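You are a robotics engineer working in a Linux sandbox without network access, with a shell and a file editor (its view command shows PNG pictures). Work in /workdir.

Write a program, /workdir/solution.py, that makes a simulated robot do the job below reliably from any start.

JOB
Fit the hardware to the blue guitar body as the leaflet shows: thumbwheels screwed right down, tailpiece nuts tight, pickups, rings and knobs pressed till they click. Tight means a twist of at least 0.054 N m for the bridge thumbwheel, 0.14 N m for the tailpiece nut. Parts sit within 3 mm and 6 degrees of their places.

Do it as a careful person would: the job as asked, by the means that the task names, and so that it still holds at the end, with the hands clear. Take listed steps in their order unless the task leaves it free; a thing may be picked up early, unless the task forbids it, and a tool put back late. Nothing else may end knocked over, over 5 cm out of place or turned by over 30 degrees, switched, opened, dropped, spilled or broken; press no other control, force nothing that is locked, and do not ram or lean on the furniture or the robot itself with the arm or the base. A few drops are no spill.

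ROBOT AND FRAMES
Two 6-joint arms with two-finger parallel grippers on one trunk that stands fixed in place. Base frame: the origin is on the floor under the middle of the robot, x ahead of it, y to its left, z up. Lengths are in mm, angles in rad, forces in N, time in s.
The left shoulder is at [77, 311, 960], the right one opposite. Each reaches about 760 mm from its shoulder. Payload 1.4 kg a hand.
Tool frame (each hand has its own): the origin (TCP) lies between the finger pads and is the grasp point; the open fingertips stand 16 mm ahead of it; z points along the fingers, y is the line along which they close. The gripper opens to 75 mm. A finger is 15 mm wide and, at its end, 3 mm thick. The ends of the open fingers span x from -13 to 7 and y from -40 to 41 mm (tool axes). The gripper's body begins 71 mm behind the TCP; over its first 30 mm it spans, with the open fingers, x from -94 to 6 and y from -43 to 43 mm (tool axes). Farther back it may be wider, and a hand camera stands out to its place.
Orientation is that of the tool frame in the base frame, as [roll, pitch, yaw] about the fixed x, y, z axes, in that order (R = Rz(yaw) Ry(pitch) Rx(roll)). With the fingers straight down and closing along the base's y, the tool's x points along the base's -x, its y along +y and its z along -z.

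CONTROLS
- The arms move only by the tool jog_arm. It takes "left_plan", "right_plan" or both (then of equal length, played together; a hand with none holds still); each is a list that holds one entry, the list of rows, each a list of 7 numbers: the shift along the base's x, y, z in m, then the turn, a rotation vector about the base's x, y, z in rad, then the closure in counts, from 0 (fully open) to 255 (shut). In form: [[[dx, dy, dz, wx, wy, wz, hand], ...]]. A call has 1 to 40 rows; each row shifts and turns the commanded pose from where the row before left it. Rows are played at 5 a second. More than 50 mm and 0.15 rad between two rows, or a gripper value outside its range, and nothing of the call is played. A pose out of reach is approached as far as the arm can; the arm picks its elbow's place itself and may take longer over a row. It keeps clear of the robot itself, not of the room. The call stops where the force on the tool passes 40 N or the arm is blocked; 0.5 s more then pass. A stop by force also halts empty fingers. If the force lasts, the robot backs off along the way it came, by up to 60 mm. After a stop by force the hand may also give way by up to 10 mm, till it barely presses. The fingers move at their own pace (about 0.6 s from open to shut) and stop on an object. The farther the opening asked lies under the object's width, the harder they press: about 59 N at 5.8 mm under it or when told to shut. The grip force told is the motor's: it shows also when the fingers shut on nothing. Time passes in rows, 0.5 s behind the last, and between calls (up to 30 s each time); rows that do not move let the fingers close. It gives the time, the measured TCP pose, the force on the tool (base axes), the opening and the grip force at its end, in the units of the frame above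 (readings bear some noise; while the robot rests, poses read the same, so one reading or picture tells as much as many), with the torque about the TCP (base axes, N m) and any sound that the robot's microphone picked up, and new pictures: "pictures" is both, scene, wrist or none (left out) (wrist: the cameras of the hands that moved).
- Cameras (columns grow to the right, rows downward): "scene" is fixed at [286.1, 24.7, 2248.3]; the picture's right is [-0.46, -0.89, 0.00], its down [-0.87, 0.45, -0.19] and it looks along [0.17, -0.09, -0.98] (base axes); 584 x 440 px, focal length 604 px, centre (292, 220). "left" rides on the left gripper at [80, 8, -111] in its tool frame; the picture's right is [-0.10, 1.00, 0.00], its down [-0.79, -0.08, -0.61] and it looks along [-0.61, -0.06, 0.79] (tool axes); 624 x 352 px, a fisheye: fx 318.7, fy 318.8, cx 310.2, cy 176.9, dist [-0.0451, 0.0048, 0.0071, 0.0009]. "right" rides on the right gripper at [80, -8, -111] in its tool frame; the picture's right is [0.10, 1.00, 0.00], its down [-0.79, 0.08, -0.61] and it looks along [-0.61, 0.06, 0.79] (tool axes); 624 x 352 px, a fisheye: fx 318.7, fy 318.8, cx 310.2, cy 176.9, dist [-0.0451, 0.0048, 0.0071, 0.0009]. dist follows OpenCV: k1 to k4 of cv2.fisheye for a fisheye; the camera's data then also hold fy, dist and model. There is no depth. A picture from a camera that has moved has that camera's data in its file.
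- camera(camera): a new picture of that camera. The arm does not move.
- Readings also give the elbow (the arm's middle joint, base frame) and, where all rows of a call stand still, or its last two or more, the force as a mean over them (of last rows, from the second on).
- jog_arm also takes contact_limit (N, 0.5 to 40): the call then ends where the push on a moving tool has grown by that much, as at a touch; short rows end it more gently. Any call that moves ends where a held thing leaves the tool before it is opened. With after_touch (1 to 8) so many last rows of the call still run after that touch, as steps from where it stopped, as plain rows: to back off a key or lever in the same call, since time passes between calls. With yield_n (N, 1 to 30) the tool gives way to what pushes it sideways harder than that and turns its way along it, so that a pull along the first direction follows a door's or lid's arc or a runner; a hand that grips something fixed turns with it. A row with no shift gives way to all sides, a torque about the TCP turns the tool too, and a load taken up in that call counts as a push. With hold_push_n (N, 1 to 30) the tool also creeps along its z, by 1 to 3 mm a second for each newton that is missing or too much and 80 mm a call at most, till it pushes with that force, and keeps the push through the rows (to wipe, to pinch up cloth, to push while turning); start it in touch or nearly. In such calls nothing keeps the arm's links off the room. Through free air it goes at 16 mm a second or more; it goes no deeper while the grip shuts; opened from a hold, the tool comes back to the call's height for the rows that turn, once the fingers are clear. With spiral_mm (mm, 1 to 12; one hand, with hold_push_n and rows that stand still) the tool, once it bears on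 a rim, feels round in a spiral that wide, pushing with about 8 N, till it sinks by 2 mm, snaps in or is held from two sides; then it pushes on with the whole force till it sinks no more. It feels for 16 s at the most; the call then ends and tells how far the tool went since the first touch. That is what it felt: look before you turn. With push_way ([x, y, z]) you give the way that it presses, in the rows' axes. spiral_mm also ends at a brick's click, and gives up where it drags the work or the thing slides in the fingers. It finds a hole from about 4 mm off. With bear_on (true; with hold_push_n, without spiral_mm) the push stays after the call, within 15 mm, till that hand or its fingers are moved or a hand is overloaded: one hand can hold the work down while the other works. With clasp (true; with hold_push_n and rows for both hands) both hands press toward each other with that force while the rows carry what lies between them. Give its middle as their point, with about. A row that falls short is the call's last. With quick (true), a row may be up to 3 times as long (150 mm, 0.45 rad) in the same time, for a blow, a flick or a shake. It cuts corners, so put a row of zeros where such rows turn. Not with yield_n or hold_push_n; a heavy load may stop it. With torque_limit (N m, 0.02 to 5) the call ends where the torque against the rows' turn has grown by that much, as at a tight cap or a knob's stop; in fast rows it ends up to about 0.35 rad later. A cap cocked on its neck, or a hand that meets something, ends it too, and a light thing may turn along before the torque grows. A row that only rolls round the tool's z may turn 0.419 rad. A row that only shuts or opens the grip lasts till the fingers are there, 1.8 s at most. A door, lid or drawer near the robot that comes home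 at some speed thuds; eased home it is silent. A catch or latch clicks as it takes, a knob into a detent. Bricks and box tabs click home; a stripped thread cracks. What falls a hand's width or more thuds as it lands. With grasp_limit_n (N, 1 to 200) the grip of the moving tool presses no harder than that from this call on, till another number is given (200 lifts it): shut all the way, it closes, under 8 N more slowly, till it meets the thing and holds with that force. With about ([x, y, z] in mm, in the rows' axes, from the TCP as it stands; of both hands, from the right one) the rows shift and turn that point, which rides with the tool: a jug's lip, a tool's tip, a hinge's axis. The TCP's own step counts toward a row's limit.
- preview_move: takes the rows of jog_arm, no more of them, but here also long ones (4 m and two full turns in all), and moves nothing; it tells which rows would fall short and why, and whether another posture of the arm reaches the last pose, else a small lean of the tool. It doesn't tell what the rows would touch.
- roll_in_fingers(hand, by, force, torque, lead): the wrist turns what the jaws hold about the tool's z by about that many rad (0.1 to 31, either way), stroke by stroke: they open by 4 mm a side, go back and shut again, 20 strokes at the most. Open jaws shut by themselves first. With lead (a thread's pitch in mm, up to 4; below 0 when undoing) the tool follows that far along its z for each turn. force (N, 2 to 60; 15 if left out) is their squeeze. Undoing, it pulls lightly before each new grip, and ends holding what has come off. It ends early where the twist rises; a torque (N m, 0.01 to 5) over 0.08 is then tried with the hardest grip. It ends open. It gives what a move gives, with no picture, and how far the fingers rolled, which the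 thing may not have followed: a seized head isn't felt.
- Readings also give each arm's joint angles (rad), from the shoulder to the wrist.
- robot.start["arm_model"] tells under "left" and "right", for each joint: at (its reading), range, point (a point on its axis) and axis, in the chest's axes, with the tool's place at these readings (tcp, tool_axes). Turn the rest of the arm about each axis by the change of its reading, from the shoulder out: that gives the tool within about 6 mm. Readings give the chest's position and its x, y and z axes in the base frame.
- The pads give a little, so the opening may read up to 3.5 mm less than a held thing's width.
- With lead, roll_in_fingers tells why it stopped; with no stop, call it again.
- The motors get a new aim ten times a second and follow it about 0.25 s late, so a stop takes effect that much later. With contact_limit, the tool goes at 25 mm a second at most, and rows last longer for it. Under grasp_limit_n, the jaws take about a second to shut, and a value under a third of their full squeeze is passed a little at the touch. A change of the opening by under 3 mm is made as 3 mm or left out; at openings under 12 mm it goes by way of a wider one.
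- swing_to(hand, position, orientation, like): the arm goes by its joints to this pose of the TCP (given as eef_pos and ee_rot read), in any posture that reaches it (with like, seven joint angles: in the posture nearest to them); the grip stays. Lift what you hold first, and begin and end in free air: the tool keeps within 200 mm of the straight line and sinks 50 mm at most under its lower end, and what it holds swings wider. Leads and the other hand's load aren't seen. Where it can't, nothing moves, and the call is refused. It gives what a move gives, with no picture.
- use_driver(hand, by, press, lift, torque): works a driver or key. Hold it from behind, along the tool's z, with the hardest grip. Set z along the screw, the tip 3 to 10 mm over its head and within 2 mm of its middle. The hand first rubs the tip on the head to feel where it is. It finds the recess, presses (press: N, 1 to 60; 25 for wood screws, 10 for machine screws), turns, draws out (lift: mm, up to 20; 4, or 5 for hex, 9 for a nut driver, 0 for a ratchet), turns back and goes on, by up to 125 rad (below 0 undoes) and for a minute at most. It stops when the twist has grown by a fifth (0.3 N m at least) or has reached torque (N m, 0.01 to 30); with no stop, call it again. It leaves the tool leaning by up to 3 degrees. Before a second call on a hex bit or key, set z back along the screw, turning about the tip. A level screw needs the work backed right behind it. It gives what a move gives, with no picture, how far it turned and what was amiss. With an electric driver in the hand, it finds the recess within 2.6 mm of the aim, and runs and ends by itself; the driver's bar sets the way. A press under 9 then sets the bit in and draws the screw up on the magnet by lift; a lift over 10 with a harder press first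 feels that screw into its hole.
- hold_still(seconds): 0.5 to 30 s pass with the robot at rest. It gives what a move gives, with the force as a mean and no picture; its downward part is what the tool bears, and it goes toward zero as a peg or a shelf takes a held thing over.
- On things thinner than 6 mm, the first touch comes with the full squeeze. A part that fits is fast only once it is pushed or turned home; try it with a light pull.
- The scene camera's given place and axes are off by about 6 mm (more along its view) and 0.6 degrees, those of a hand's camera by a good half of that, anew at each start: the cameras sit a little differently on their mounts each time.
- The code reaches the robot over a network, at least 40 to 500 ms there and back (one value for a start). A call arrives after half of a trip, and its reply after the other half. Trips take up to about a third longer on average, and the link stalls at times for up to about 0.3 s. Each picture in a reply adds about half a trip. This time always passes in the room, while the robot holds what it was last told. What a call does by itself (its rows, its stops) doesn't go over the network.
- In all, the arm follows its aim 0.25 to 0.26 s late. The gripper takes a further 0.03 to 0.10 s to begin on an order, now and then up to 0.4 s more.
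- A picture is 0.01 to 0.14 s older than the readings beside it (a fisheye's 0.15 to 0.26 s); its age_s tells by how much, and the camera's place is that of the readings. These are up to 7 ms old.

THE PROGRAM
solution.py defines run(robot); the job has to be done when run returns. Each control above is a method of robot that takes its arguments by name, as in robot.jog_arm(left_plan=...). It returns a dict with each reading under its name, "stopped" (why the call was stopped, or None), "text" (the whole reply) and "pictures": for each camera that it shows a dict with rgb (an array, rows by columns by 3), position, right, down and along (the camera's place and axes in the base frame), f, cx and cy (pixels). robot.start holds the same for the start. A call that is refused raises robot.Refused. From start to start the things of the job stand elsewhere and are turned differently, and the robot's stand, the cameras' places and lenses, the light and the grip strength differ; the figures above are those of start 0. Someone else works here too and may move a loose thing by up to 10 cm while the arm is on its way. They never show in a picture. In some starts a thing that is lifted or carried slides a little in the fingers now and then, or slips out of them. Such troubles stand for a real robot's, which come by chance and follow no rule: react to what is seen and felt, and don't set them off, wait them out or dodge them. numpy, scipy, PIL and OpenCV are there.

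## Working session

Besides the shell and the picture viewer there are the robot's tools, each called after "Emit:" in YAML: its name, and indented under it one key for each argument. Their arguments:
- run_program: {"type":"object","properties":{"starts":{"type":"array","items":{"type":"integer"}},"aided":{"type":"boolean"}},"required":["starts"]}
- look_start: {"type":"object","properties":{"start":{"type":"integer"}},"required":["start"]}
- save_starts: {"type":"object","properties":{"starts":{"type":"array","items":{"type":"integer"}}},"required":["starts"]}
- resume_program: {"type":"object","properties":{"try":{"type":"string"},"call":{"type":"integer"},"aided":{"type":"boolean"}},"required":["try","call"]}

Start 0 reads:
time: 0.0
left_eef_pos: [258.6, 463.7, 1016.2]
left_ee_rot: [3.126, 0.0, -3.138]
left_contact_force: [-0.1, -0.5, 0.2]
left_moment: [0.01, 0.0, 0.02]
left_width: 74.9
left_grip_force: 0.0
left_joint angles: [-0.586, 0.079, 0.0, 1.6, 1.454, 1.585, -0.581]
left_elbow: [94.0, 322.1, 1222.9]
right_eef_pos: [263.0, -458.3, 1019.7]
right_ee_rot: [-3.126, 0.002, 3.14]
right_contact_force: [0.0, 0.4, 0.2]
right_moment: [-0.03, 0.01, -0.05]
right_width: 74.9
right_grip_force: 0.1
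right_joint angles: [-0.564, 0.082, 0.0, 1.581, 1.47, 1.583, -0.562]
right_elbow: [95.0, -322.0, 1223.1]
chest position: [0.0, 0.1, 959.9]
chest axes: [[1.0, 0.0, 0.0], [0.0, 1.0, 0.0], [0.0, 0.0, 1.0]]
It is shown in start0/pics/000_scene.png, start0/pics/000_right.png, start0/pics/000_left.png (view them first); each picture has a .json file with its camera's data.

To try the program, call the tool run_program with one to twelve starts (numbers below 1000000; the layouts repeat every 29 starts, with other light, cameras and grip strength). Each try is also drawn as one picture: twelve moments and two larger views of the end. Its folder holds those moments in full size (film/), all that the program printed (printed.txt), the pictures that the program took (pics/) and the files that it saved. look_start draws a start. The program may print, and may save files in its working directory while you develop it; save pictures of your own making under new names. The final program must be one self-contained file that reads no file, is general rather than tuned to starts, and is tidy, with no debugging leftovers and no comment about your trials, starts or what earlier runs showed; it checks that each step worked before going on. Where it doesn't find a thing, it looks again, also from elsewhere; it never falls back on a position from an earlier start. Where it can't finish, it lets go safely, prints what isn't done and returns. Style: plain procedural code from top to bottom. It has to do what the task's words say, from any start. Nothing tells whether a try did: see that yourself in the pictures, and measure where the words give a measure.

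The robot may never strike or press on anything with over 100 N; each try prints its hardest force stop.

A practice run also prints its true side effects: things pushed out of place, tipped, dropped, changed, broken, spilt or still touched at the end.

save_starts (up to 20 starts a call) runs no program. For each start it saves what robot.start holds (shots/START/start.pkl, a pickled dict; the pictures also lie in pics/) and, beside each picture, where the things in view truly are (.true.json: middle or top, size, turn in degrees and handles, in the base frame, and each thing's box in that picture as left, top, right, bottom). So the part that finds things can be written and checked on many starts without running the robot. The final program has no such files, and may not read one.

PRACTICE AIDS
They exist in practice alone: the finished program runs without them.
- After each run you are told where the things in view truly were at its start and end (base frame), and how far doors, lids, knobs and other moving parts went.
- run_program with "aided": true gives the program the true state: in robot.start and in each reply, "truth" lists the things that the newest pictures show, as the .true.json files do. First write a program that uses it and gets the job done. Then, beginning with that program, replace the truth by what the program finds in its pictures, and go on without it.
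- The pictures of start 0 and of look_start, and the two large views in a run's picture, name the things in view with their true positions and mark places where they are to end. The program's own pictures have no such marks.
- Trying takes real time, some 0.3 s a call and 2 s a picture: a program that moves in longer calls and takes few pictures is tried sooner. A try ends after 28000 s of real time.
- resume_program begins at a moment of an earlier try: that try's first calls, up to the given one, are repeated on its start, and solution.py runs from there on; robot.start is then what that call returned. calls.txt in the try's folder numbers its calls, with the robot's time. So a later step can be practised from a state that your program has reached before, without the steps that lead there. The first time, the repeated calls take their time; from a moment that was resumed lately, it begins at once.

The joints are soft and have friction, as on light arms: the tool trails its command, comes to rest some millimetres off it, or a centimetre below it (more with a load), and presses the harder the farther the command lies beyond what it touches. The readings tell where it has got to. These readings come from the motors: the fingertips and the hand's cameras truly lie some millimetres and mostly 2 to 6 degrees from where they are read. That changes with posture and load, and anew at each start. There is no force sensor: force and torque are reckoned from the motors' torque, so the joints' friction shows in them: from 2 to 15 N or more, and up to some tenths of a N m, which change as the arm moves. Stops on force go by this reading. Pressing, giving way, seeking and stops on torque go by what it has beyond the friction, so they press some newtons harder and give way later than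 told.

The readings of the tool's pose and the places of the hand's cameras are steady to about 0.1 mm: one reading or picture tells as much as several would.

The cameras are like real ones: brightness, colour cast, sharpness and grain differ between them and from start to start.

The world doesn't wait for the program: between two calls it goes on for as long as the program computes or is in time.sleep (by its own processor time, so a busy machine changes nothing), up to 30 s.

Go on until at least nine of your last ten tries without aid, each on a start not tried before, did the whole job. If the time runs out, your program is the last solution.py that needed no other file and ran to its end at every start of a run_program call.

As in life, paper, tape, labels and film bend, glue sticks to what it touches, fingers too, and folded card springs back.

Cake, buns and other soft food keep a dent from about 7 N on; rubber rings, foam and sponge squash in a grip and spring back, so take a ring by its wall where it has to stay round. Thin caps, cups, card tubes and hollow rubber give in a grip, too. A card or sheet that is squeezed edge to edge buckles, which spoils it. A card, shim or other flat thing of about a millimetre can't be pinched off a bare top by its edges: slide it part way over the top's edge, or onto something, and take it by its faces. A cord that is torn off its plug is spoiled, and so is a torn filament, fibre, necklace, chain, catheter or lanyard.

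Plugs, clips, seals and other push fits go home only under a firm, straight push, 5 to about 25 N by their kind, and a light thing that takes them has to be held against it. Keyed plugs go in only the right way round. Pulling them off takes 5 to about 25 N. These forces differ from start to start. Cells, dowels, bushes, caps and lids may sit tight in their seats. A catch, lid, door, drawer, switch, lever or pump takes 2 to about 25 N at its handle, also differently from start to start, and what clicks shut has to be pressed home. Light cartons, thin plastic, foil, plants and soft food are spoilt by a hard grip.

```bash
cd /workdir; ls -laR . | head -50; cat start0/pics/*.json; nproc; free -g; python3 -c "import cv2, scipy, numpy; print(cv2.__version__, scipy.__version__, numpy.__version__)"; pip list 2>/dev/null
```

```text
.:
total 16
drwxr-xr-x  4 agent agent 4096 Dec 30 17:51 .
drwxr-xr-x 22 root  root  4096 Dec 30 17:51 ..
drwxr-xr-x  2 agent agent 4096 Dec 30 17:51 pics
drwxr-xr-x  3 agent agent 4096 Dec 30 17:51 start0

./pics:
total 8
drwxr-xr-x 2 agent agent 4096 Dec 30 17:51 .
drwxr-xr-x 4 agent agent 4096 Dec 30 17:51 ..

./start0:
total 12
drwxr-xr-x 3 agent agent 4096 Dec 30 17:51 .
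drwxr-xr-x 4 agent agent 4096 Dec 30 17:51 ..
drwxr-xr-x 2 agent agent 4096 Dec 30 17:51 pics

./start0/pics:
total 1136
drwxr-xr-x 2 agent agent   4096 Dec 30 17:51 .
drwxr-xr-x 3 agent agent   4096 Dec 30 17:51 ..
-rw-r--r-- 1 agent agent    270 Jan  1  1970 000_left.json
-rw-r--r-- 1 agent agent 378351 Jan  1  1970 000_left.png
-rw-r--r-- 1 agent agent    274 Jan  1  1970 000_right.json
-rw-r--r-- 1 agent agent 333590 Jan  1  1970 000_right.png
-rw-r--r-- 1 agent agent    195 Jan  1  1970 000_scene.json
-rw-r--r-- 1 agent agent 422679 Jan  1  1970 000_scene.png
{"position": [178.2, 469.7, 1127.0], "right": [0.094, 0.9954, 0.0159], "down": [0.7879, -0.0841, 0.61], "along": [0.6085, -0.0448, -0.7923], "f": 318.7, "cx": 310.2, "cy": 176.9, "fy": 318.8, "dist": [-0.0451, 0.0048, 0.0071, 0.0009], "model": "fisheye", "age_s": 0.211}{"position": [182.1, -465.2, 1130.5], "right": [-0.0958, 0.9952, -0.0155], "down": [0.7867, 0.0851, 0.6114], "along": [0.6098, 0.0464, -0.7912], "f": 318.7, "cx": 310.2, "cy": 176.9, "fy": 318.8, "dist": [-0.0451, 0.0048, 0.0071, 0.0009], "model": "fisheye", "age_s": 0.244}{"position": [286.1, 24.7, 2248.3], "right": [-0.4601, -0.8878, 0.0], "down": [-0.8709, 0.4514, -0.1943], "along": [0.1725, -0.0894, -0.981], "f": 604.4, "cx": 292.0, "cy": 220.0, "age_s": 0.037}2
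               total        used        free      shared  buff/cache   available
Mem:               3           0           3           0           0           3
Swap:              0           0           0
4.12.0 1.16.1 2.3.5
```

View /workdir/start0/pics/000_scene.png

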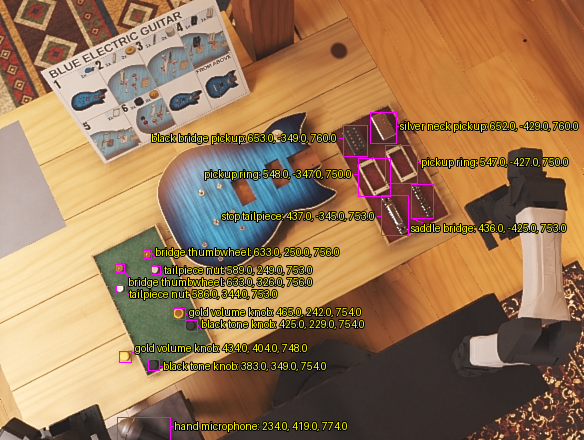

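View /workdir/start0/pics/000_right.png

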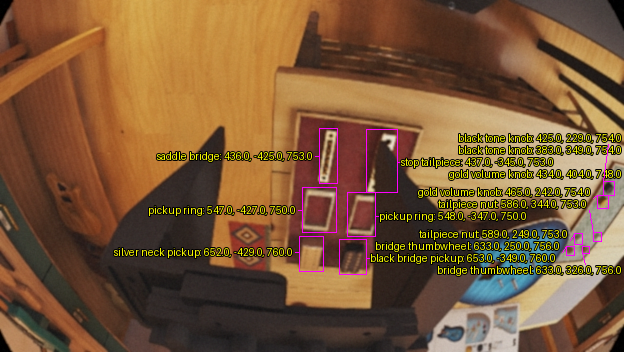

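View /workdir/start0/pics/000_left.png

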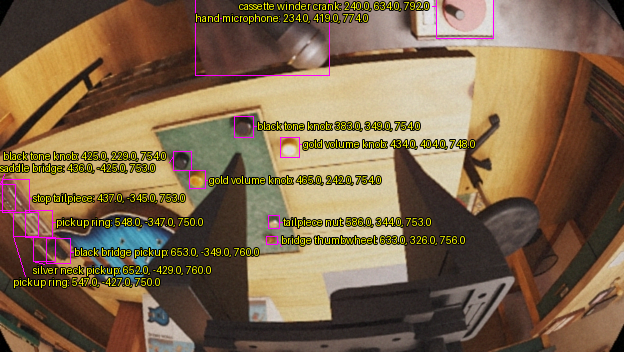

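Emit:
save_starts:
  starts: [0,1,2,3,4,5,6,7,8,9,10,11,12,13,14,15,16,17,18,19]

```text
shots/0: start.pkl, pics/000_scene.true.json, pics/000_right.true.json, pics/000_left.true.json
shots/1: start.pkl, pics/000_scene.true.json, pics/000_right.true.json, pics/000_left.true.json
shots/2: start.pkl, pics/000_scene.true.json, pics/000_right.true.json, pics/000_left.true.json
shots/3: start.pkl, pics/000_scene.true.json, pics/000_right.true.json, pics/000_left.true.json
shots/4: start.pkl, pics/000_scene.true.json, pics/000_right.true.json, pics/000_left.true.json
shots/5: start.pkl, pics/000_scene.true.json, pics/000_right.true.json, pics/000_left.true.json
shots/6: start.pkl, pics/000_scene.true.json, pics/000_right.true.json, pics/000_left.true.json
shots/7: start.pkl, pics/000_scene.true.json, pics/000_right.true.json, pics/000_left.true.json
shots/8: start.pkl, pics/000_scene.true.json, pics/000_right.true.json, pics/000_left.true.json
shots/9: start.pkl, pics/000_scene.true.json, pics/000_right.true.json, pics/000_left.true.json
shots/10: start.pkl, pics/000_scene.true.json, pics/000_right.true.json, pics/000_left.true.json
shots/11: start.pkl, pics/000_scene.true.json, pics/000_right.true.json, pics/000_left.true.json
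shots/12: start.pkl, pics/000_scene.true.json, pics/000_right.true.json, pics/000_left.true.json
shots/13: start.pkl, pics/000_scene.true.json, pics/000_right.true.json, pics/000_left.true.json
shots/14: start.pkl, pics/000_scene.true.json, pics/000_right.true.json, pics/000_left.true.json
shots/15: start.pkl, pics/000_scene.true.json, pics/000_right.true.json, pics/000_left.true.json
shots/16: start.pkl, pics/000_scene.true.json, pics/000_right.true.json, pics/000_left.true.json
shots/17: start.pkl, pics/000_scene.true.json, pics/000_right.true.json, pics/000_left.true.json
shots/18: start.pkl, pics/000_scene.true.json, pics/000_right.true.json, pics/000_left.true.json
shots/19: start.pkl, pics/000_scene.true.json, pics/000_right.true.json, pics/000_left.true.json
```

Emit:
look_start:
  start: 1

```text
time: 0.0
left_eef_pos: [332.6, 211.8, 972.9]
left_ee_rot: [-3.138, 0.0, 3.141]
left_contact_force: [-0.2, 0.1, -0.5]
left_moment: [0.0, -0.01, 0.01]
left_width: 75.0
left_grip_force: 0.0
left_joint angles: [0.271, 0.215, 0.0, 1.614, 1.312, 1.567, 0.271]
left_elbow: [134.1, 280.0, 1218.0]
right_eef_pos: [262.6, -72.9, 972.9]
right_ee_rot: [3.136, 0.0, -3.138]
right_contact_force: [0.4, -0.2, -0.3]
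right_moment: [0.01, -0.01, -0.04]
right_width: 75.0
right_grip_force: 0.0
right_joint angles: [0.742, 0.237, 0.0, 1.587, 1.312, 1.566, 0.738]
right_elbow: [120.9, -243.9, 1216.9]
chest position: [0.1, 0.0, 959.9]
chest axes: [[1.0, 0.0, 0.0], [0.0, 1.0, 0.0], [0.0, 0.0, 1.0]]
pictures: runs/002_start1/pics/000_scene.png, runs/002_start1/pics/000_right.png, runs/002_start1/pics/000_left.png
```

```bash
cd /workdir; ls shots/0/pics runs/002_start1/ runs/002_start1/pics; cat shots/0/pics/000_scene.true.json; python3 -c "
import pickle
d=pickle.load(open('shots/0/start.pkl','rb'))
for k,v in d.items():
    if k!='pictures': print(k, repr(v))
    else:
        for c,p in v.items(): print(c,{a:(b if a!='rgb' else b.shape) for a,b in p.items()})
"
```

```text
runs/002_start1/:
pics

runs/002_start1/pics:
000_left.json
000_left.png
000_right.json
000_right.png
000_scene.json
000_scene.png

shots/0/pics:
000_left.json
000_left.png
000_left.true.json
000_right.json
000_right.png
000_right.true.json
000_scene.json
000_scene.png
000_scene.true.json
{"time_s": 0.0, "things": [{"name": "saddle bridge", "centre": [436.0, -425.0, 753.0], "size": [14.0, 88.0, 14.0], "yaw": -91.0, "tilt": 0, "foot_top_z": [746.0, 760.0], "box": [411, 184, 433, 218]}, {"name": "stop tailpiece", "centre": [437.0, -345.0, 753.0], "size": [19.0, 104.0, 14.0], "yaw": -91.0, "tilt": 0, "foot_top_z": [746.0, 760.0], "box": [381, 195, 408, 235]}, {"name": "silver neck pickup", "centre": [652.0, -429.0, 760.0], "size": [38.0, 70.0, 28.0], "yaw": -91.0, "tilt": 0, "foot_top_z": [746.0, 774.0], "box": [370, 112, 396, 143]}, {"name": "pickup ring", "centre": [547.0, -427.0, 750.0], "size": [46.0, 90.0, 8.0], "yaw": -91.0, "tilt": 0, "foot_top_z": [746.0, 754.0], "box": [385, 145, 417, 183]}, {"name": "black bridge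 pickup", "centre": [653.0, -349.0, 760.0], "size": [38.0, 70.0, 28.0], "yaw": -91.0, "tilt": 0, "foot_top_z": [746.0, 774.0], "box": [343, 125, 367, 156]}, {"name": "pickup ring", "centre": [548.0, -347.0, 750.0], "size": [46.0, 90.0, 8.0], "yaw": -91.0, "tilt": 0, "foot_top_z": [746.0, 754.0], "box": [358, 158, 390, 196]}, {"name": "bridge thumbwheel", "centre": [633.0, 326.0, 756.0], "size": [21.0, 20.0, 6.0], "yaw": -90.0, "tilt": 0, "foot_top_z": [753.0, 759.0], "box": [115, 264, 124, 272]}, {"name": "tailpiece nut", "centre": [586.0, 344.0, 753.0], "size": [19.0, 19.0, 15.0], "yaw": 125.0, "tilt": 0, "foot_top_z": [746.0, 761.0], "box": [116, 285, 125, 293]}, {"name": "gold volume knob", "centre": [434.0, 404.0, 748.0], "size": [25.0, 25.0, 16.0], "yaw": 175.0, "tilt": 0, "foot_top_z": [740.0, 756.0], "box": [119, 351, 131, 362]}, {"name": "black tone knob", "centre": [383.0, 349.0, 754.0], "size": [25.0, 25.0, 16.0], "yaw": 126.0, "tilt": 0, "foot_top_z": [746.0, 762.0], "box": [148, 359, 159, 370]}, {"name": "bridge thumbwheel", "centre": [633.0, 250.0, 756.0], "size": [21.0, 20.0, 6.0], "yaw": -90.0, "tilt": 0, "foot_top_z": [753.0, 759.0], "box": [143, 250, 151, 258]}, {"name": "tailpiece nut", "centre": [589.0, 249.0, 753.0], "size": [19.0, 19.0, 15.0], "yaw": -126.0, "tilt": 0, "foot_top_z": [746.0, 761.0], "box": [151, 266, 160, 274]}, {"name": "gold volume knob", "centre": [465.0, 242.0, 754.0], "size": [25.0, 25.0, 16.0], "yaw": 107.0, "tilt": 0, "foot_top_z": [746.0, 762.0], "box": [173, 308, 185, 319]}, {"name": "black tone knob", "centre": [425.0, 229.0, 754.0], "size": [25.0, 25.0, 16.0], "yaw": -90.0, "tilt": 0, "foot_top_z": [746.0, 762.0], "box": [185, 320, 197, 331]}, {"name": "hand microphone", "centre": [234.0, 419.0, 774.0], "size": [50.0, 50.0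, 162.0], "yaw": 94.0, "tilt": 84, "foot_top_z": [737.0, 812.0], "box": [117, 417, 170, 440]}, {"name": "cassette winder crank", "centre": [240.0, 634.0, 792.0], "handles": [[240.0, 617.0, 810.0]], "moves": "turns", "axis": [0.0, 0.0, -1.0], "pivot": [240.0, 638.0, 785.0], "now": -0.0, "shut_open": [0.0, 360.0]}]}stopped None
text 'time: 0.0\nleft_eef_pos: [258.6, 463.7, 1016.2]\nleft_ee_rot: [3.126, 0.0, -3.138]\nleft_contact_force: [-0.1, -0.5, 0.2]\nleft_moment: [0.01, 0.0, 0.02]\nleft_width: 74.9\nleft_grip_force: 0.0\nleft_joint angles: [-0.586, 0.079, 0.0, 1.6, 1.454, 1.585, -0.581]\nleft_elbow: [94.0, 322.1, 1222.9]\nright_eef_pos: [263.0, -458.3, 1019.7]\nright_ee_rot: [-3.126, 0.002, 3.14]\nright_contact_force: [0.0, 0.4, 0.2]\nright_moment: [-0.03, 0.01, -0.05]\nright_width: 74.9\nright_grip_force: 0.1\nright_joint angles: [-0.564, 0.082, 0.0, 1.581, 1.47, 1.583, -0.562]\nright_elbow: [95.0, -322.0, 1223.1]\nchest position: [0.0, 0.1, 959.9]\nchest axes: [[1.0, 0.0, 0.0], [0.0, 1.0, 0.0], [0.0, 0.0, 1.0]]'
time 0.0
left_eef_pos [258.6, 463.7, 1016.2]
left_ee_rot [3.126, 0.0, -3.138]
left_contact_force [-0.1, -0.5, 0.2]
left_moment [0.01, 0.0, 0.02]
left_width 74.9
left_grip_force 0.0
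left_joint angles [-0.586, 0.079, 0.0, 1.6, 1.454, 1.585, -0.581]
left_elbow [94.0, 322.1, 1222.9]
right_eef_pos [263.0, -458.3, 1019.7]
right_ee_rot [-3.126, 0.002, 3.14]
right_contact_force [0.0, 0.4, 0.2]
right_moment [-0.03, 0.01, -0.05]
right_width 74.9
right_grip_force 0.1
right_joint angles [-0.564, 0.082, 0.0, 1.581, 1.47, 1.583, -0.562]
right_elbow [95.0, -322.0, 1223.1]
chest position [0.0, 0.1, 959.9]
chest axes [[1.0, 0.0, 0.0], [0.0, 1.0, 0.0], [0.0, 0.0, 1.0]]
scene {'position': array([ 286.1,   24.7, 2248.3]), 'right': array([-0.4601, -0.8878,  0.    ]), 'down': array([-0.8709,  0.4514, -0.1943]), 'along': array([ 0.1725, -0.0894, -0.981 ]), 'f': 604.4, 'cx': 292.0, 'cy': 220.0, 'age_s': 0.037, 'rgb': (440, 584, 3)}
right {'position': array([ 182.1, -465.2, 1130.5]), 'right': array([-0.0958,  0.9952, -0.0155]), 'down': array([0.7867, 0.0851, 0.6114]), 'along': array([ 0.6098,  0.0464, -0.7912]), 'f': 318.7, 'cx': 310.2, 'cy': 176.9, 'fy': 318.8, 'dist': array([-0.0451,  0.0048,  0.0071,  0.0009]), 'model': 'fisheye', 'age_s': 0.244, 'rgb': (352, 624, 3)}
left {'position': array([ 178.2,  469.7, 1127. ]), 'right': array([0.094 , 0.9954, 0.0159]), 'down': array([ 0.7879, -0.0841,  0.61  ]), 'along': array([ 0.6085, -0.0448, -0.7923]), 'f': 318.7, 'cx': 310.2, 'cy': 176.9, 'fy': 318.8, 'dist': array([-0.0451,  0.0048,  0.0071,  0.0009]), 'model': 'fisheye', 'age_s': 0.211, 'rgb': (352, 624, 3)}
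arm_model {'left': {'at': [-0.58626, 0.07802, 0.0, 1.60082, 1.45403, 1.58476, -0.58189], 'range': [[-2.58309, 3.01942], [-1.53589, 2.05949], [0.0, 0.0], [0.03491, 3.05433], [-1.53589, 1.53589], [0.03491, 3.10669], [-2.05949, 2.05949]], 'point': [[60.0, 300.0, -40.9], [76.7, 311.0, 0.0], [76.7, 311.0, 0.0], [93.8, 322.4, 263.2], [302.1, 460.8, 296.4], [335.5, 483.0, 222.8], [302.6, 461.7, 187.1]], 'axis': [[0.0, 0.0, -1.0], [-0.5532, 0.833, 0.0], [0.0, 0.0, 0.0], [-0.5532, 0.833, 0.0], [-0.5532, 0.833, 0.0], [0.833, 0.5532, 0.0087], [0.0004, -0.0164, 0.9999]], 'slides': [False, False, False, False, False, False, False], 'tcp': [258.6, 463.7, 56.2], 'tool_axes': [[-1.0, -0.0043, 0.0003], [-0.0043, 0.9999, 0.0164], [-0.0004, 0.0164, -0.9999]]}, 'right': {'at': [-0.56392, 0.08273, 0.0, 1.58092, 1.46887, 1.58284, -0.56269], 'range': [[-2.58309, 3.01942], [-1.53589, 2.05949], [0.0, 0.0], [0.03491, 3.05433], [-1.53589, 1.53589], [0.03491, 3.10669], [-2.05949, 2.05949]], 'point': [[60.0, -300.0, -40.9], [76.9, -310.7, 0.0], [76.9, -310.7, 0.0], [95.4, -322.3, 263.1], [306.2, -455.7, 300.1], [340.2, -477.2, 226.5], [306.8, -456.6, 190.8]], 'axis': [[0.0, 0.0, 1.0], [0.5344, 0.8452, 0.0], [0.0, 0.0, 0.0], [0.5344, 0.8452, 0.0], [0.5344, 0.8452, 0.0], [-0.8452, 0.5344, -0.0091], [0.0013, -0.015, -0.9999]], 'slides': [False, False, False, False, False, False, False], 'tcp': [263.0, -458.5, 59.8], 'tool_axes': [[-1.0, 0.0012, -0.0013], [0.0012, 0.9999, -0.015], [0.0013, -0.015, -0.9999]]}}
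```

View /workdir/runs/002_start1/pics/000_scene.png

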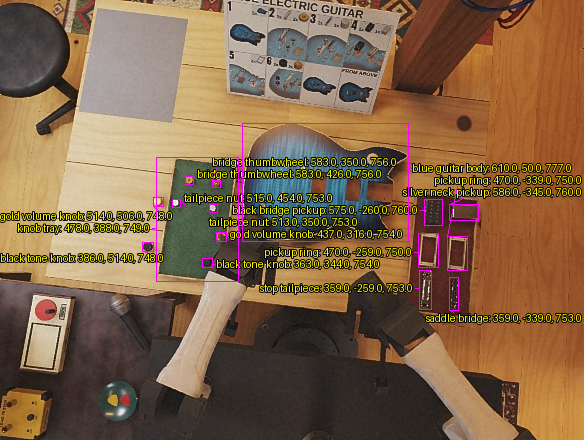

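```bash
cd /workdir; mkdir -p v; cat > mont.py <<'E'
import cv2,sys,numpy as np
def mont(files,out,cols=3,scale=1.0,labels=None):
    ims=[]
    for i,f in enumerate(files):
        im=cv2.imread(f) if isinstance(f,str) else f.copy()
        if scale!=1: im=cv2.resize(im,None,fx=scale,fy=scale,interpolation=cv2.INTER_CUBIC if scale>1 else cv2.INTER_AREA)
        lab=labels[i] if labels else (f if isinstance(f,str) else str(i))
        cv2.putText(im,lab[-40:],(3,12),0,0.4,(0,255,0),1)
        ims.append(im)
    h=max(i.shape[0] for i in ims);w=max(i.shape[1] for i in ims)
    rows=(len(ims)+cols-1)//cols
    M=np.zeros((rows*h,cols*w,3),np.uint8)
    for k,im in enumerate(ims):
        M[k//cols*h:k//cols*h+im.shape[0],k%cols*w:k%cols*w+im.shape[1]]=im
    cv2.imwrite(out,M)
if __name__=='__main__':
    mont(sys.argv[4:],sys.argv[1],int(sys.argv[2]),float(sys.argv[3]))
E
python3 mont.py v/m1.png 3 1 shots/{2,3,4,5,6,7,8,9,10}/pics/000_scene.png
python3 mont.py v/m2.png 3 1 shots/{11,12,13,14,15,16,17,18,19}/pics/000_scene.png
python3 - <<'E'
import json,pickle
for s in range(20):
    d=pickle.load(open(f'shots/{s}/start.pkl','rb'))
    p=d['pictures']['scene']
    print(s,d['left_eef_pos'],d['right_eef_pos'],d['chest position'],p['position'],p['along'],p['f'],p['rgb'].shape, d['pictures']['left']['f'],d['pictures']['left']['rgb'].shape)
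    t=json.load(open(f'shots/{s}/pics/000_scene.true.json'))
    for th in t['things']:
        if th['name'] in('blue guitar body','knob tray','saddle bridge') or 'tray' in th['name'] or 'leaf' in th['name']: print('    ',th)
E
```

```text
0 [258.6, 463.7, 1016.2] [263.0, -458.3, 1019.7] [0.0, 0.1, 959.9] [ 286.1   24.7 2248.3] [ 0.1725 -0.0894 -0.981 ] 604.4 (440, 584, 3) 318.7 (352, 624, 3)
     {'name': 'saddle bridge', 'centre': [436.0, -425.0, 753.0], 'size': [14.0, 88.0, 14.0], 'yaw': -91.0, 'tilt': 0, 'foot_top_z': [746.0, 760.0], 'box': [411, 184, 433, 218]}
1 [332.6, 211.8, 972.9] [262.6, -72.9, 972.9] [0.1, 0.0, 959.9] [ 374.   133.5 1933.9] [ 0.1104  0.0126 -0.9938] 431.8 (440, 584, 3) 318.7 (352, 624, 3)
     {'name': 'saddle bridge', 'centre': [359.0, -339.0, 753.0], 'size': [14.0, 88.0, 14.0], 'yaw': -90.0, 'tilt': 0, 'foot_top_z': [746.0, 760.0], 'box': [449, 277, 458, 310]}
     {'name': 'knob tray', 'centre': [478.0, 388.0, 749.0], 'size': [180.0, 335.0, 18.0], 'yaw': -90.0, 'tilt': 0, 'foot_top_z': [740.0, 757.0], 'box': [156, 157, 238, 281]}
     {'name': 'blue guitar body', 'centre': [610.0, 50.0, 777.0], 'size': [441.0, 327.0, 74.0], 'yaw': -90.0, 'tilt': 0, 'foot_top_z': [740.0, 814.0], 'box': [242, 123, 408, 241]}
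2 [223.3, 505.6, 972.7] [292.3, -413.7, 969.5] [-0.1, -0.0, 960.1] [ 344.1  896.5 1422.4] [ 0.1835 -0.7604 -0.623 ] 442.7 (440, 584, 3) 318.7 (352, 624, 3)
     {'name': 'saddle bridge', 'centre': [384.0, -336.0, 753.0], 'size': [14.0, 88.0, 14.0], 'yaw': -91.0, 'tilt': 0, 'foot_top_z': [746.0, 760.0], 'box': [348, 135, 377, 144]}
3 [225.0, 504.7, 971.8] [291.0, -416.3, 970.1] [-0.1, -0.2, 960.1] [ -75.4  850.7 1095.1] [ 0.6335 -0.721  -0.281 ] 604.4 (440, 584, 3) 318.7 (352, 624, 3)
     {'name': 'saddle bridge', 'centre': [452.0, -333.0, 753.0], 'size': [14.0, 88.0, 14.0], 'yaw': -90.0, 'tilt': 0, 'foot_top_z': [746.0, 760.0], 'box': [460, 206, 502, 219]}
4 [224.3, 496.6, 1031.8] [290.8, -418.8, 971.7] [-0.1, -0.2, 960.0] [ 182.2  207.9 1850.9] [ 0.2917 -0.1918 -0.9371] 464.7 (440, 584, 3) 318.7 (352, 624, 3)
     {'name': 'saddle bridge', 'centre': [405.0, -319.0, 753.0], 'size': [14.0, 88.0, 14.0], 'yaw': -92.0, 'tilt': 0, 'foot_top_z': [746.0, 760.0], 'box': [401, 183, 426, 213]}
5 [200.1, 524.7, 972.9] [305.4, -390.2, 970.2] [0.1, 0.1, 959.9] [ 394.4  991.8 1471.3] [ 0.0303 -0.772  -0.6349] 455.8 (440, 584, 3) 318.7 (352, 624, 3)
     {'name': 'saddle bridge', 'centre': [385.0, -286.0, 753.0], 'size': [14.0, 88.0, 14.0], 'yaw': -89.0, 'tilt': 0, 'foot_top_z': [746.0, 760.0], 'box': [300, 134, 328, 139]}
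6 [242.9, 488.6, 972.1] [279.4, -436.7, 970.4] [-0.1, -0.1, 960.1] [ 439.   734.5 1673.3] [ 0.0479 -0.6131 -0.7886] 417.7 (440, 584, 3) 318.7 (352, 624, 3)
     {'name': 'saddle bridge', 'centre': [416.0, -381.0, 753.0], 'size': [14.0, 88.0, 14.0], 'yaw': -90.0, 'tilt': 0, 'foot_top_z': [746.0, 760.0], 'box': [309, 128, 335, 134]}
7 [243.2, 487.5, 972.2] [263.2, -69.6, 1018.9] [0.0, 0.1, 960.2] [ 268.5   98.5 1891.9] [ 0.1858 -0.1151 -0.9758] 502.4 (440, 584, 3) 318.7 (352, 624, 3)
     {'name': 'saddle bridge', 'centre': [367.0, -383.0, 753.0], 'size': [14.0, 88.0, 14.0], 'yaw': -92.0, 'tilt': 0, 'foot_top_z': [746.0, 760.0], 'box': [429, 172, 455, 206]}
8 [269.9, 447.9, 970.0] [252.2, -475.2, 972.0] [0.1, -0.1, 959.9] [  93.7  311.4 2200.2] [ 0.2379 -0.2628 -0.9351] 604.4 (440, 584, 3) 318.7 (352, 624, 3)
     {'name': 'saddle bridge', 'centre': [374.0, -472.0, 753.0], 'size': [14.0, 88.0, 14.0], 'yaw': -90.0, 'tilt': 0, 'foot_top_z': [746.0, 760.0], 'box': [398, 127, 427, 152]}
9 [238.1, 488.7, 973.0] [319.7, -96.2, 972.6] [0.1, -0.1, 960.1] [  75.8 -861.7 1113.2] [ 0.4335  0.8531 -0.2902] 584.0 (440, 584, 3) 318.7 (352, 624, 3)
     {'name': 'saddle bridge', 'centre': [369.0, -382.0, 753.0], 'size': [14.0, 88.0, 14.0], 'yaw': -90.0, 'tilt': 0, 'foot_top_z': [746.0, 760.0], 'box': [293, 376, 369, 412]}
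10 [258.2, 469.1, 972.6] [265.3, -456.1, 970.3] [0.0, -0.1, 960.1] [ 390.9  365.  1856.5] [ 0.1238 -0.336  -0.9337] 396.7 (440, 584, 3) 318.7 (352, 624, 3)
     {'name': 'saddle bridge', 'centre': [445.0, -435.0, 753.0], 'size': [14.0, 88.0, 14.0], 'yaw': -89.0, 'tilt': 0, 'foot_top_z': [746.0, 760.0], 'box': [344, 122, 371, 134]}
11 [224.8, 501.4, 972.2] [260.8, -78.6, 1012.3] [0.2, 0.1, 960.0] [ 430.9  993.8 1318. ] [ 0.0506 -0.861  -0.506 ] 459.6 (440, 584, 3) 318.7 (352, 624, 3)
     {'name': 'saddle bridge', 'centre': [425.0, -328.0, 753.0], 'size': [14.0, 88.0, 14.0], 'yaw': -90.0, 'tilt': 0, 'foot_top_z': [746.0, 760.0], 'box': [302, 157, 331, 163]}
12 [223.8, 508.9, 972.3] [267.8, -53.5, 973.2] [-0.1, 0.0, 960.0] [ 388.6  796.4 1582.6] [ 0.0514 -0.6827 -0.7289] 450.9 (440, 584, 3) 318.7 (352, 624, 3)
     {'name': 'saddle bridge', 'centre': [381.0, -319.0, 753.0], 'size': [14.0, 88.0, 14.0], 'yaw': -91.0, 'tilt': 0, 'foot_top_z': [746.0, 760.0], 'box': [307, 132, 336, 140]}
13 [261.7, 466.1, 971.3] [262.4, -458.9, 1002.5] [-0.1, 0.0, 960.3] [ 277.4   99.6 1895.8] [ 0.1721 -0.1546 -0.9729] 482.9 (440, 584, 3) 318.7 (352, 624, 3)
     {'name': 'saddle bridge', 'centre': [426.0, -428.0, 753.0], 'size': [14.0, 88.0, 14.0], 'yaw': -92.0, 'tilt': 0, 'foot_top_z': [746.0, 760.0], 'box': [393, 132, 421, 161]}
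14 [261.5, 465.7, 971.1] [296.5, -151.9, 1018.5] [-0.1, -0.0, 960.0] [ 379.2  771.3 1570.1] [ 0.0711 -0.7257 -0.6843] 488.2 (440, 584, 3) 318.7 (352, 624, 3)
     {'name': 'saddle bridge', 'centre': [375.0, -436.0, 753.0], 'size': [14.0, 88.0, 14.0], 'yaw': -88.0, 'tilt': 0, 'foot_top_z': [746.0, 760.0], 'box': [314, 141, 345, 148]}
15 [237.6, 488.5, 972.5] [263.2, -76.5, 1010.1] [-0.3, -0.1, 960.1] [  55.     2.3 2216.1] [ 0.3372  0.0315 -0.9409] 604.4 (440, 584, 3) 318.7 (352, 624, 3)
     {'name': 'saddle bridge', 'centre': [373.0, -376.0, 753.0], 'size': [14.0, 88.0, 14.0], 'yaw': -89.0, 'tilt': 0, 'foot_top_z': [746.0, 760.0], 'box': [451, 299, 458, 336]}
16 [232.9, 492.1, 971.5] [286.4, -429.2, 970.5] [0.0, 0.1, 959.9] [ 124.4    4.6 1905.7] [ 0.3449  0.0643 -0.9364] 467.4 (440, 584, 3) 318.7 (352, 624, 3)
     {'name': 'saddle bridge', 'centre': [378.0, -383.0, 753.0], 'size': [14.0, 88.0, 14.0], 'yaw': -91.0, 'tilt': 0, 'foot_top_z': [746.0, 760.0], 'box': [460, 298, 469, 335]}
17 [261.2, 467.5, 1002.6] [301.2, -142.6, 973.0] [0.2, 0.0, 960.0] [ 336.   966.5 1258.1] [ 0.1093 -0.8986 -0.4249] 510.7 (440, 584, 3) 318.7 (352, 624, 3)
     {'name': 'saddle bridge', 'centre': [375.0, -428.0, 753.0], 'size': [14.0, 88.0, 14.0], 'yaw': -90.0, 'tilt': 0, 'foot_top_z': [746.0, 760.0], 'box': [321, 175, 336, 181]}
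18 [307.3, 125.8, 995.0] [294.4, -157.5, 972.9] [0.1, 0.1, 960.1] [ 415.8  839.5 1392.5] [ 0.0255 -0.8121 -0.583 ] 455.5 (440, 584, 3) 318.7 (352, 624, 3)
     {'name': 'saddle bridge', 'centre': [391.0, -432.0, 753.0], 'size': [14.0, 88.0, 14.0], 'yaw': -91.0, 'tilt': 0, 'foot_top_z': [746.0, 760.0], 'box': [295, 145, 323, 150]}
     {'name': 'knob tray', 'centre': [478.0, 288.0, 749.0], 'size': [180.0, 335.0, 18.0], 'yaw': -90.0, 'tilt': 0, 'foot_top_z': [740.0, 757.0], 'box': [157, 289, 357, 374]}
     {'name': 'pickup tray', 'centre': [495.0, -393.0, 746.0], 'size': [180.0, 335.0, 12.0], 'yaw': -91.0, 'tilt': 0, 'foot_top_z': [740.0, 752.0], 'box': [215, 139, 331, 172]}
19 [260.8, 467.2, 971.8] [303.2, -140.6, 1005.6] [0.1, -0.1, 959.9] [ 299.9   -5.1 1913.3] [ 0.2257 -0.0733 -0.9714] 511.7 (440, 584, 3) 318.7 (352, 624, 3)
     {'name': 'saddle bridge', 'centre': [391.0, -432.0, 753.0], 'size': [14.0, 88.0, 14.0], 'yaw': -88.0, 'tilt': 0, 'foot_top_z': [746.0, 760.0], 'box': [448, 234, 470, 272]}
```

View /workdir/v/m1.png

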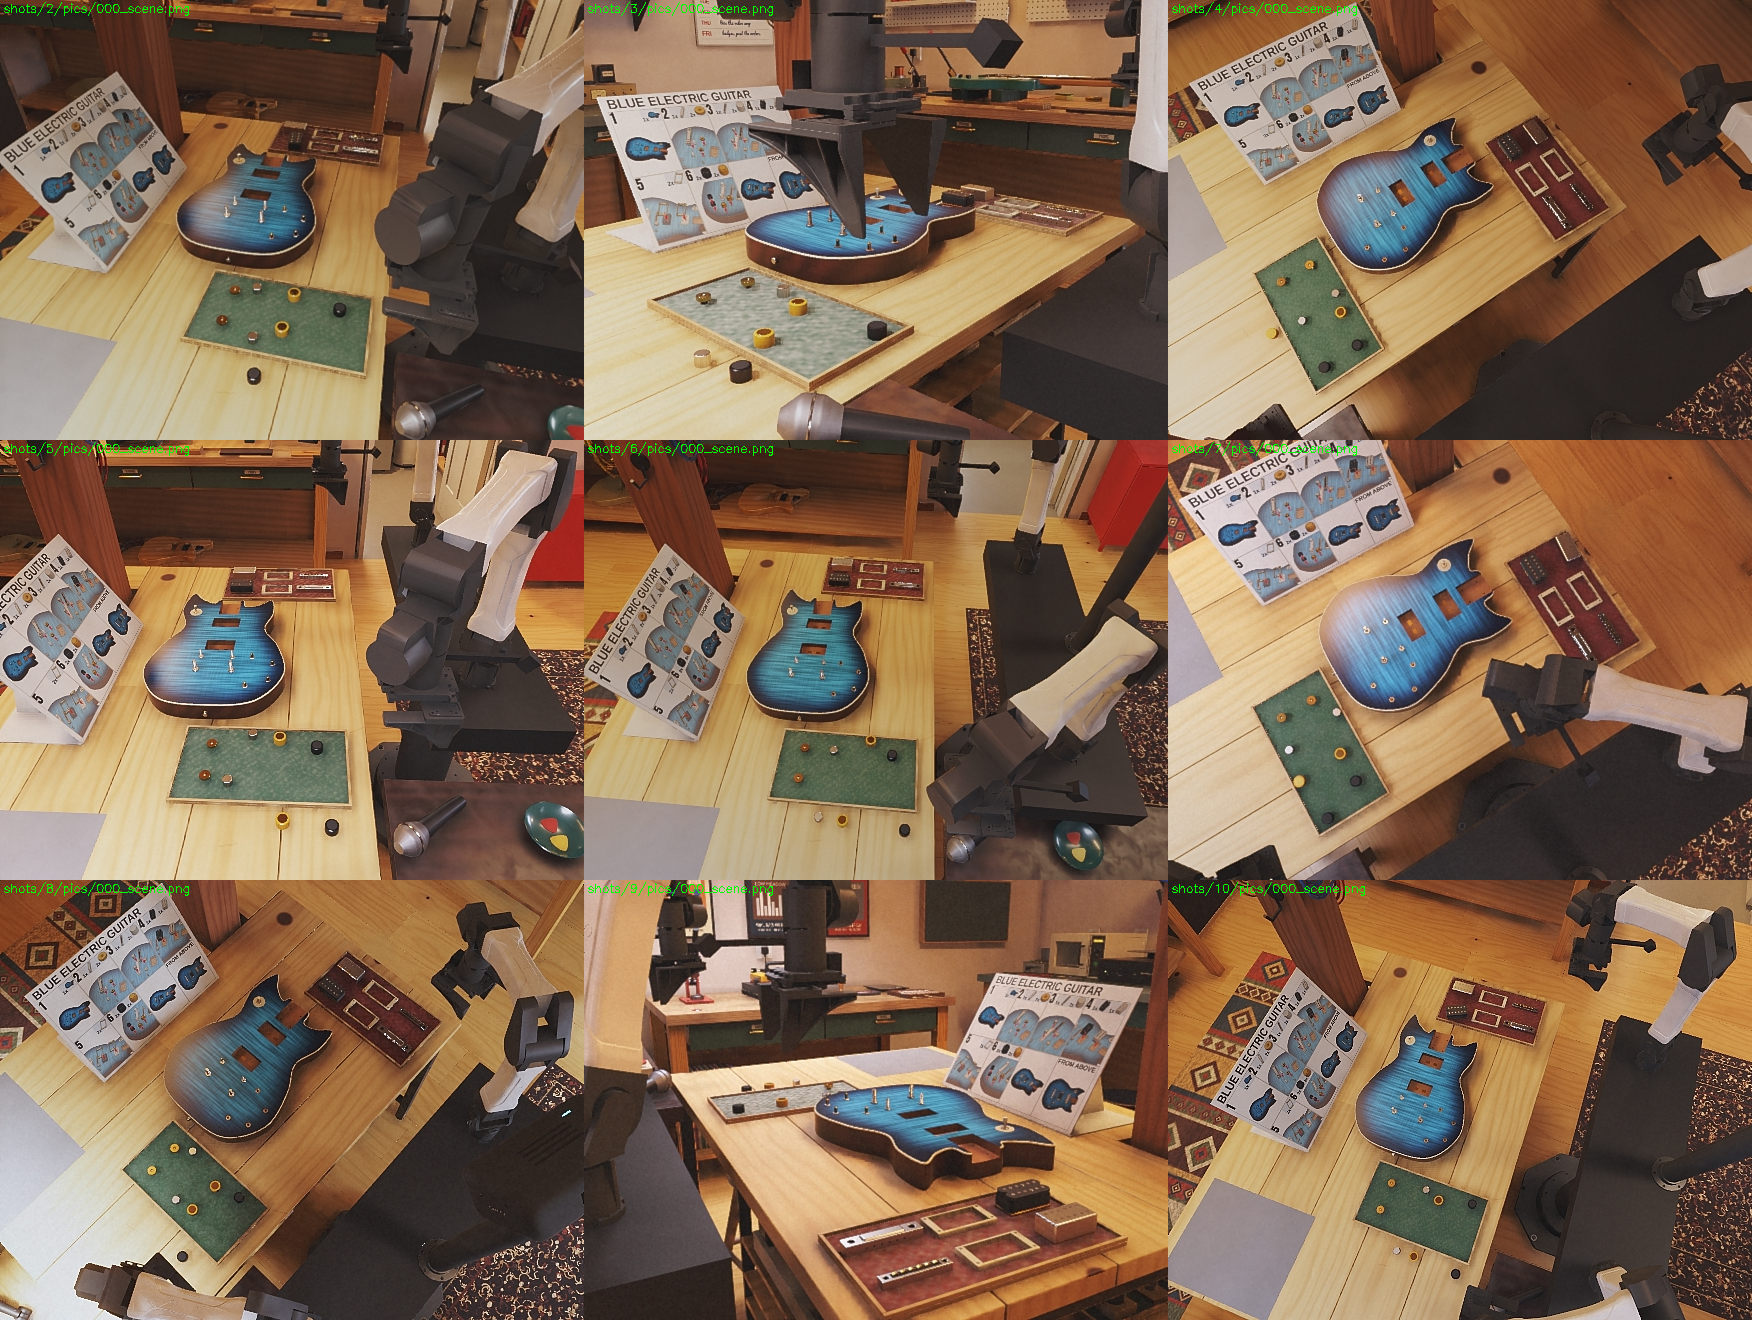

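View /workdir/v/m2.png

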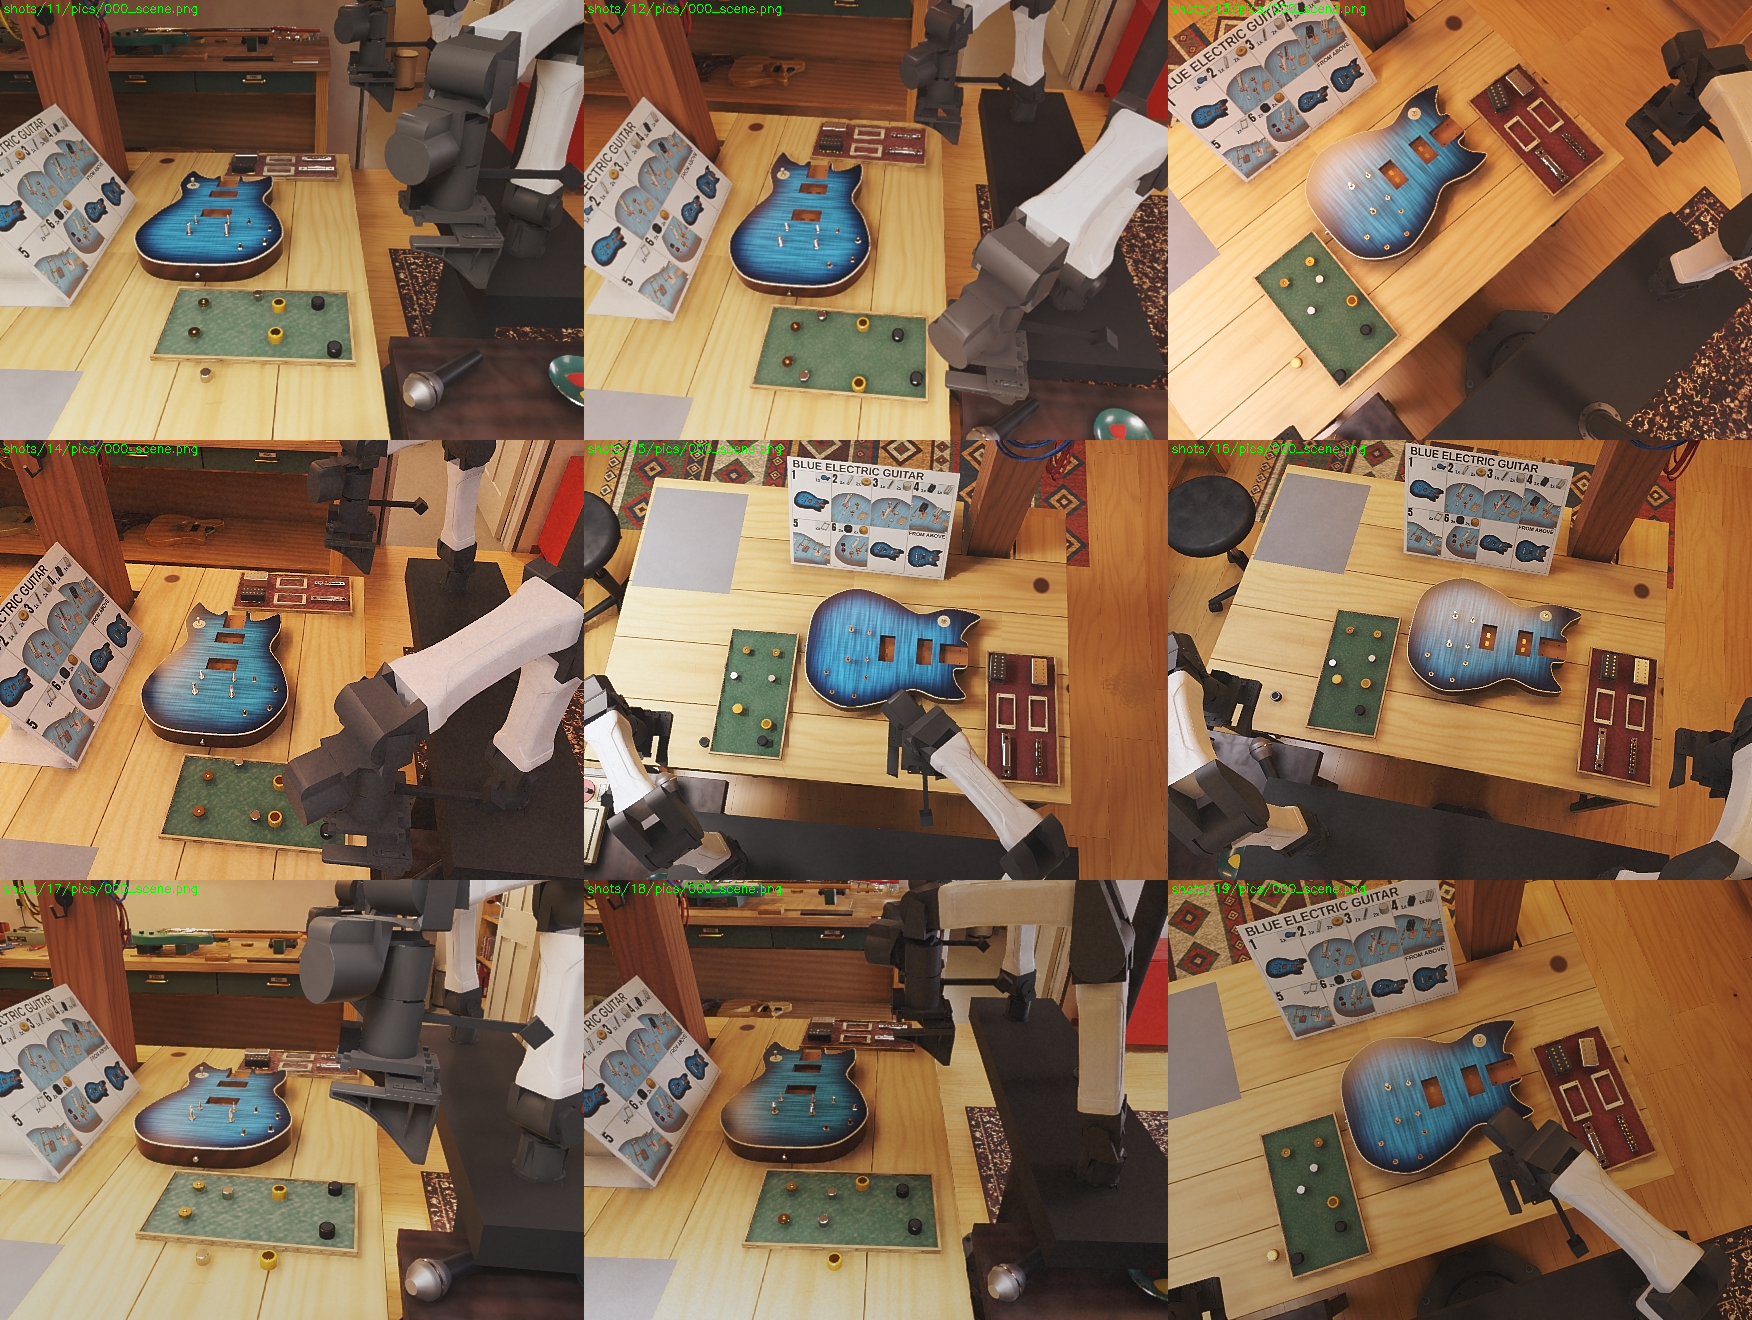

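Emit:
save_starts:
  starts: [20,21,22,23,24,25,26,27,28]

```text
shots/20: start.pkl, pics/000_scene.true.json, pics/000_right.true.json, pics/000_left.true.json
shots/21: start.pkl, pics/000_scene.true.json, pics/000_right.true.json, pics/000_left.true.json
shots/22: start.pkl, pics/000_scene.true.json, pics/000_right.true.json, pics/000_left.true.json
shots/23: start.pkl, pics/000_scene.true.json, pics/000_right.true.json, pics/000_left.true.json
shots/24: start.pkl, pics/000_scene.true.json, pics/000_right.true.json, pics/000_left.true.json
shots/25: start.pkl, pics/000_scene.true.json, pics/000_right.true.json, pics/000_left.true.json
shots/26: start.pkl, pics/000_scene.true.json, pics/000_right.true.json, pics/000_left.true.json
shots/27: start.pkl, pics/000_scene.true.json, pics/000_right.true.json, pics/000_left.true.json
shots/28: start.pkl, pics/000_scene.true.json, pics/000_right.true.json, pics/000_left.true.json
```

```bash
cd /workdir; python3 - <<'E'
import json,pickle,glob,collections
import numpy as np
A=collections.defaultdict(list)
for s in range(29):
    seen={}
    for c in ('scene','left','right'):
        try: t=json.load(open(f'shots/{s}/pics/000_{c}.true.json'))
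        except Exception as e: continue
        for th in t['things']:
            seen[(th['name'],tuple(th['centre']))]=th
    for k,th in seen.items(): A[k[0]].append((s,th))
for n,l in A.items():
    c=np.array([t['centre'] for s,t in l])
    print(n,len(l),c.min(0),c.max(0),l[0][1].get('size'),sorted(set(t.get('tilt',-1) for s,t in l)), 'yaw',min(t.get('yaw',0) for s,t in l),max(t.get('yaw',0) for s,t in l), set(tuple(t.get('foot_top_z',[])) for s,t in l))
for s,t in A['blue guitar body']: print(s,t)
E
```

```text
saddle bridge 29 [ 356. -486.  753.] [ 452. -286.  753.] [14.0, 88.0, 14.0] [0] yaw -92.0 -88.0 {(746.0, 760.0)}
stop tailpiece 29 [ 359. -406.  753.] [ 452. -206.  753.] [19.0, 104.0, 14.0] [0] yaw -92.0 -88.0 {(746.0, 760.0)}
silver neck pickup 29 [ 572. -481.  760.] [ 668. -283.  760.] [38.0, 70.0, 28.0] [0] yaw -177.0 102.0 {(746.0, 774.0)}
pickup ring 58 [ 467. -486.  750.] [ 563. -204.  750.] [46.0, 90.0, 8.0] [0] yaw -92.0 -88.0 {(746.0, 754.0)}
black bridge pickup 29 [ 575. -411.  760.] [ 668. -203.  760.] [38.0, 70.0, 28.0] [0] yaw -173.0 83.0 {(746.0, 774.0)}
bridge thumbwheel 58 [568. 200. 756.] [633. 476. 756.] [21.0, 20.0, 6.0] [0] yaw -90.0 -86.0 {(753.0, 759.0)}
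tailpiece nut 58 [475. 165. 747.] [596. 517. 753.] [19.0, 19.0, 15.0] [0] yaw -174.0 170.0 {(740.0, 755.0), (746.0, 761.0)}
gold volume knob 58 [342. 173. 748.] [549. 559. 754.] [25.0, 25.0, 16.0] [0] yaw -162.0 179.0 {(746.0, 762.0), (740.0, 756.0)}
black tone knob 58 [333. 181. 748.] [483. 568. 754.] [25.0, 25.0, 16.0] [0] yaw -176.0 179.0 {(746.0, 762.0), (740.0, 756.0)}
hand microphone 25 [183. 369. 774.] [234. 569. 774.] [50.0, 50.0, 162.0] [84] yaw 94.0 94.0 {(737.0, 812.0)}
cassette winder crank 20 [190. 584. 792.] [240. 734. 792.] None [-1] yaw 0 0 {()}
knob tray 4 [465. 288. 749.] [478. 421. 749.] [180.0, 335.0, 18.0] [0] yaw -90.0 -86.0 {(740.0, 757.0)}
blue guitar body 1 [610.  50. 777.] [610.  50. 777.] [441.0, 327.0, 74.0] [0] yaw -90.0 -90.0 {(740.0, 814.0)}
pick dish 4 [ 30. 520. 765.] [ 30. 520. 765.] [100.0, 98.0, 20.0] [0] yaw 90.0 90.0 {(755.0, 775.0)}
plectrum 1 [-21. 554. 760.] [-21. 554. 760.] [27.0, 30.0, 2.0] [0] yaw -52.0 -52.0 {(759.0, 760.0)}
pickup tray 3 [ 495. -393.  746.] [ 500. -291.  746.] [180.0, 335.0, 12.0] [0] yaw -91.0 -88.0 {(740.0, 752.0)}
1 {'name': 'blue guitar body', 'centre': [610.0, 50.0, 777.0], 'size': [441.0, 327.0, 74.0], 'yaw': -90.0, 'tilt': 0, 'foot_top_z': [740.0, 814.0], 'box': [230, 182, 486, 312]}
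```

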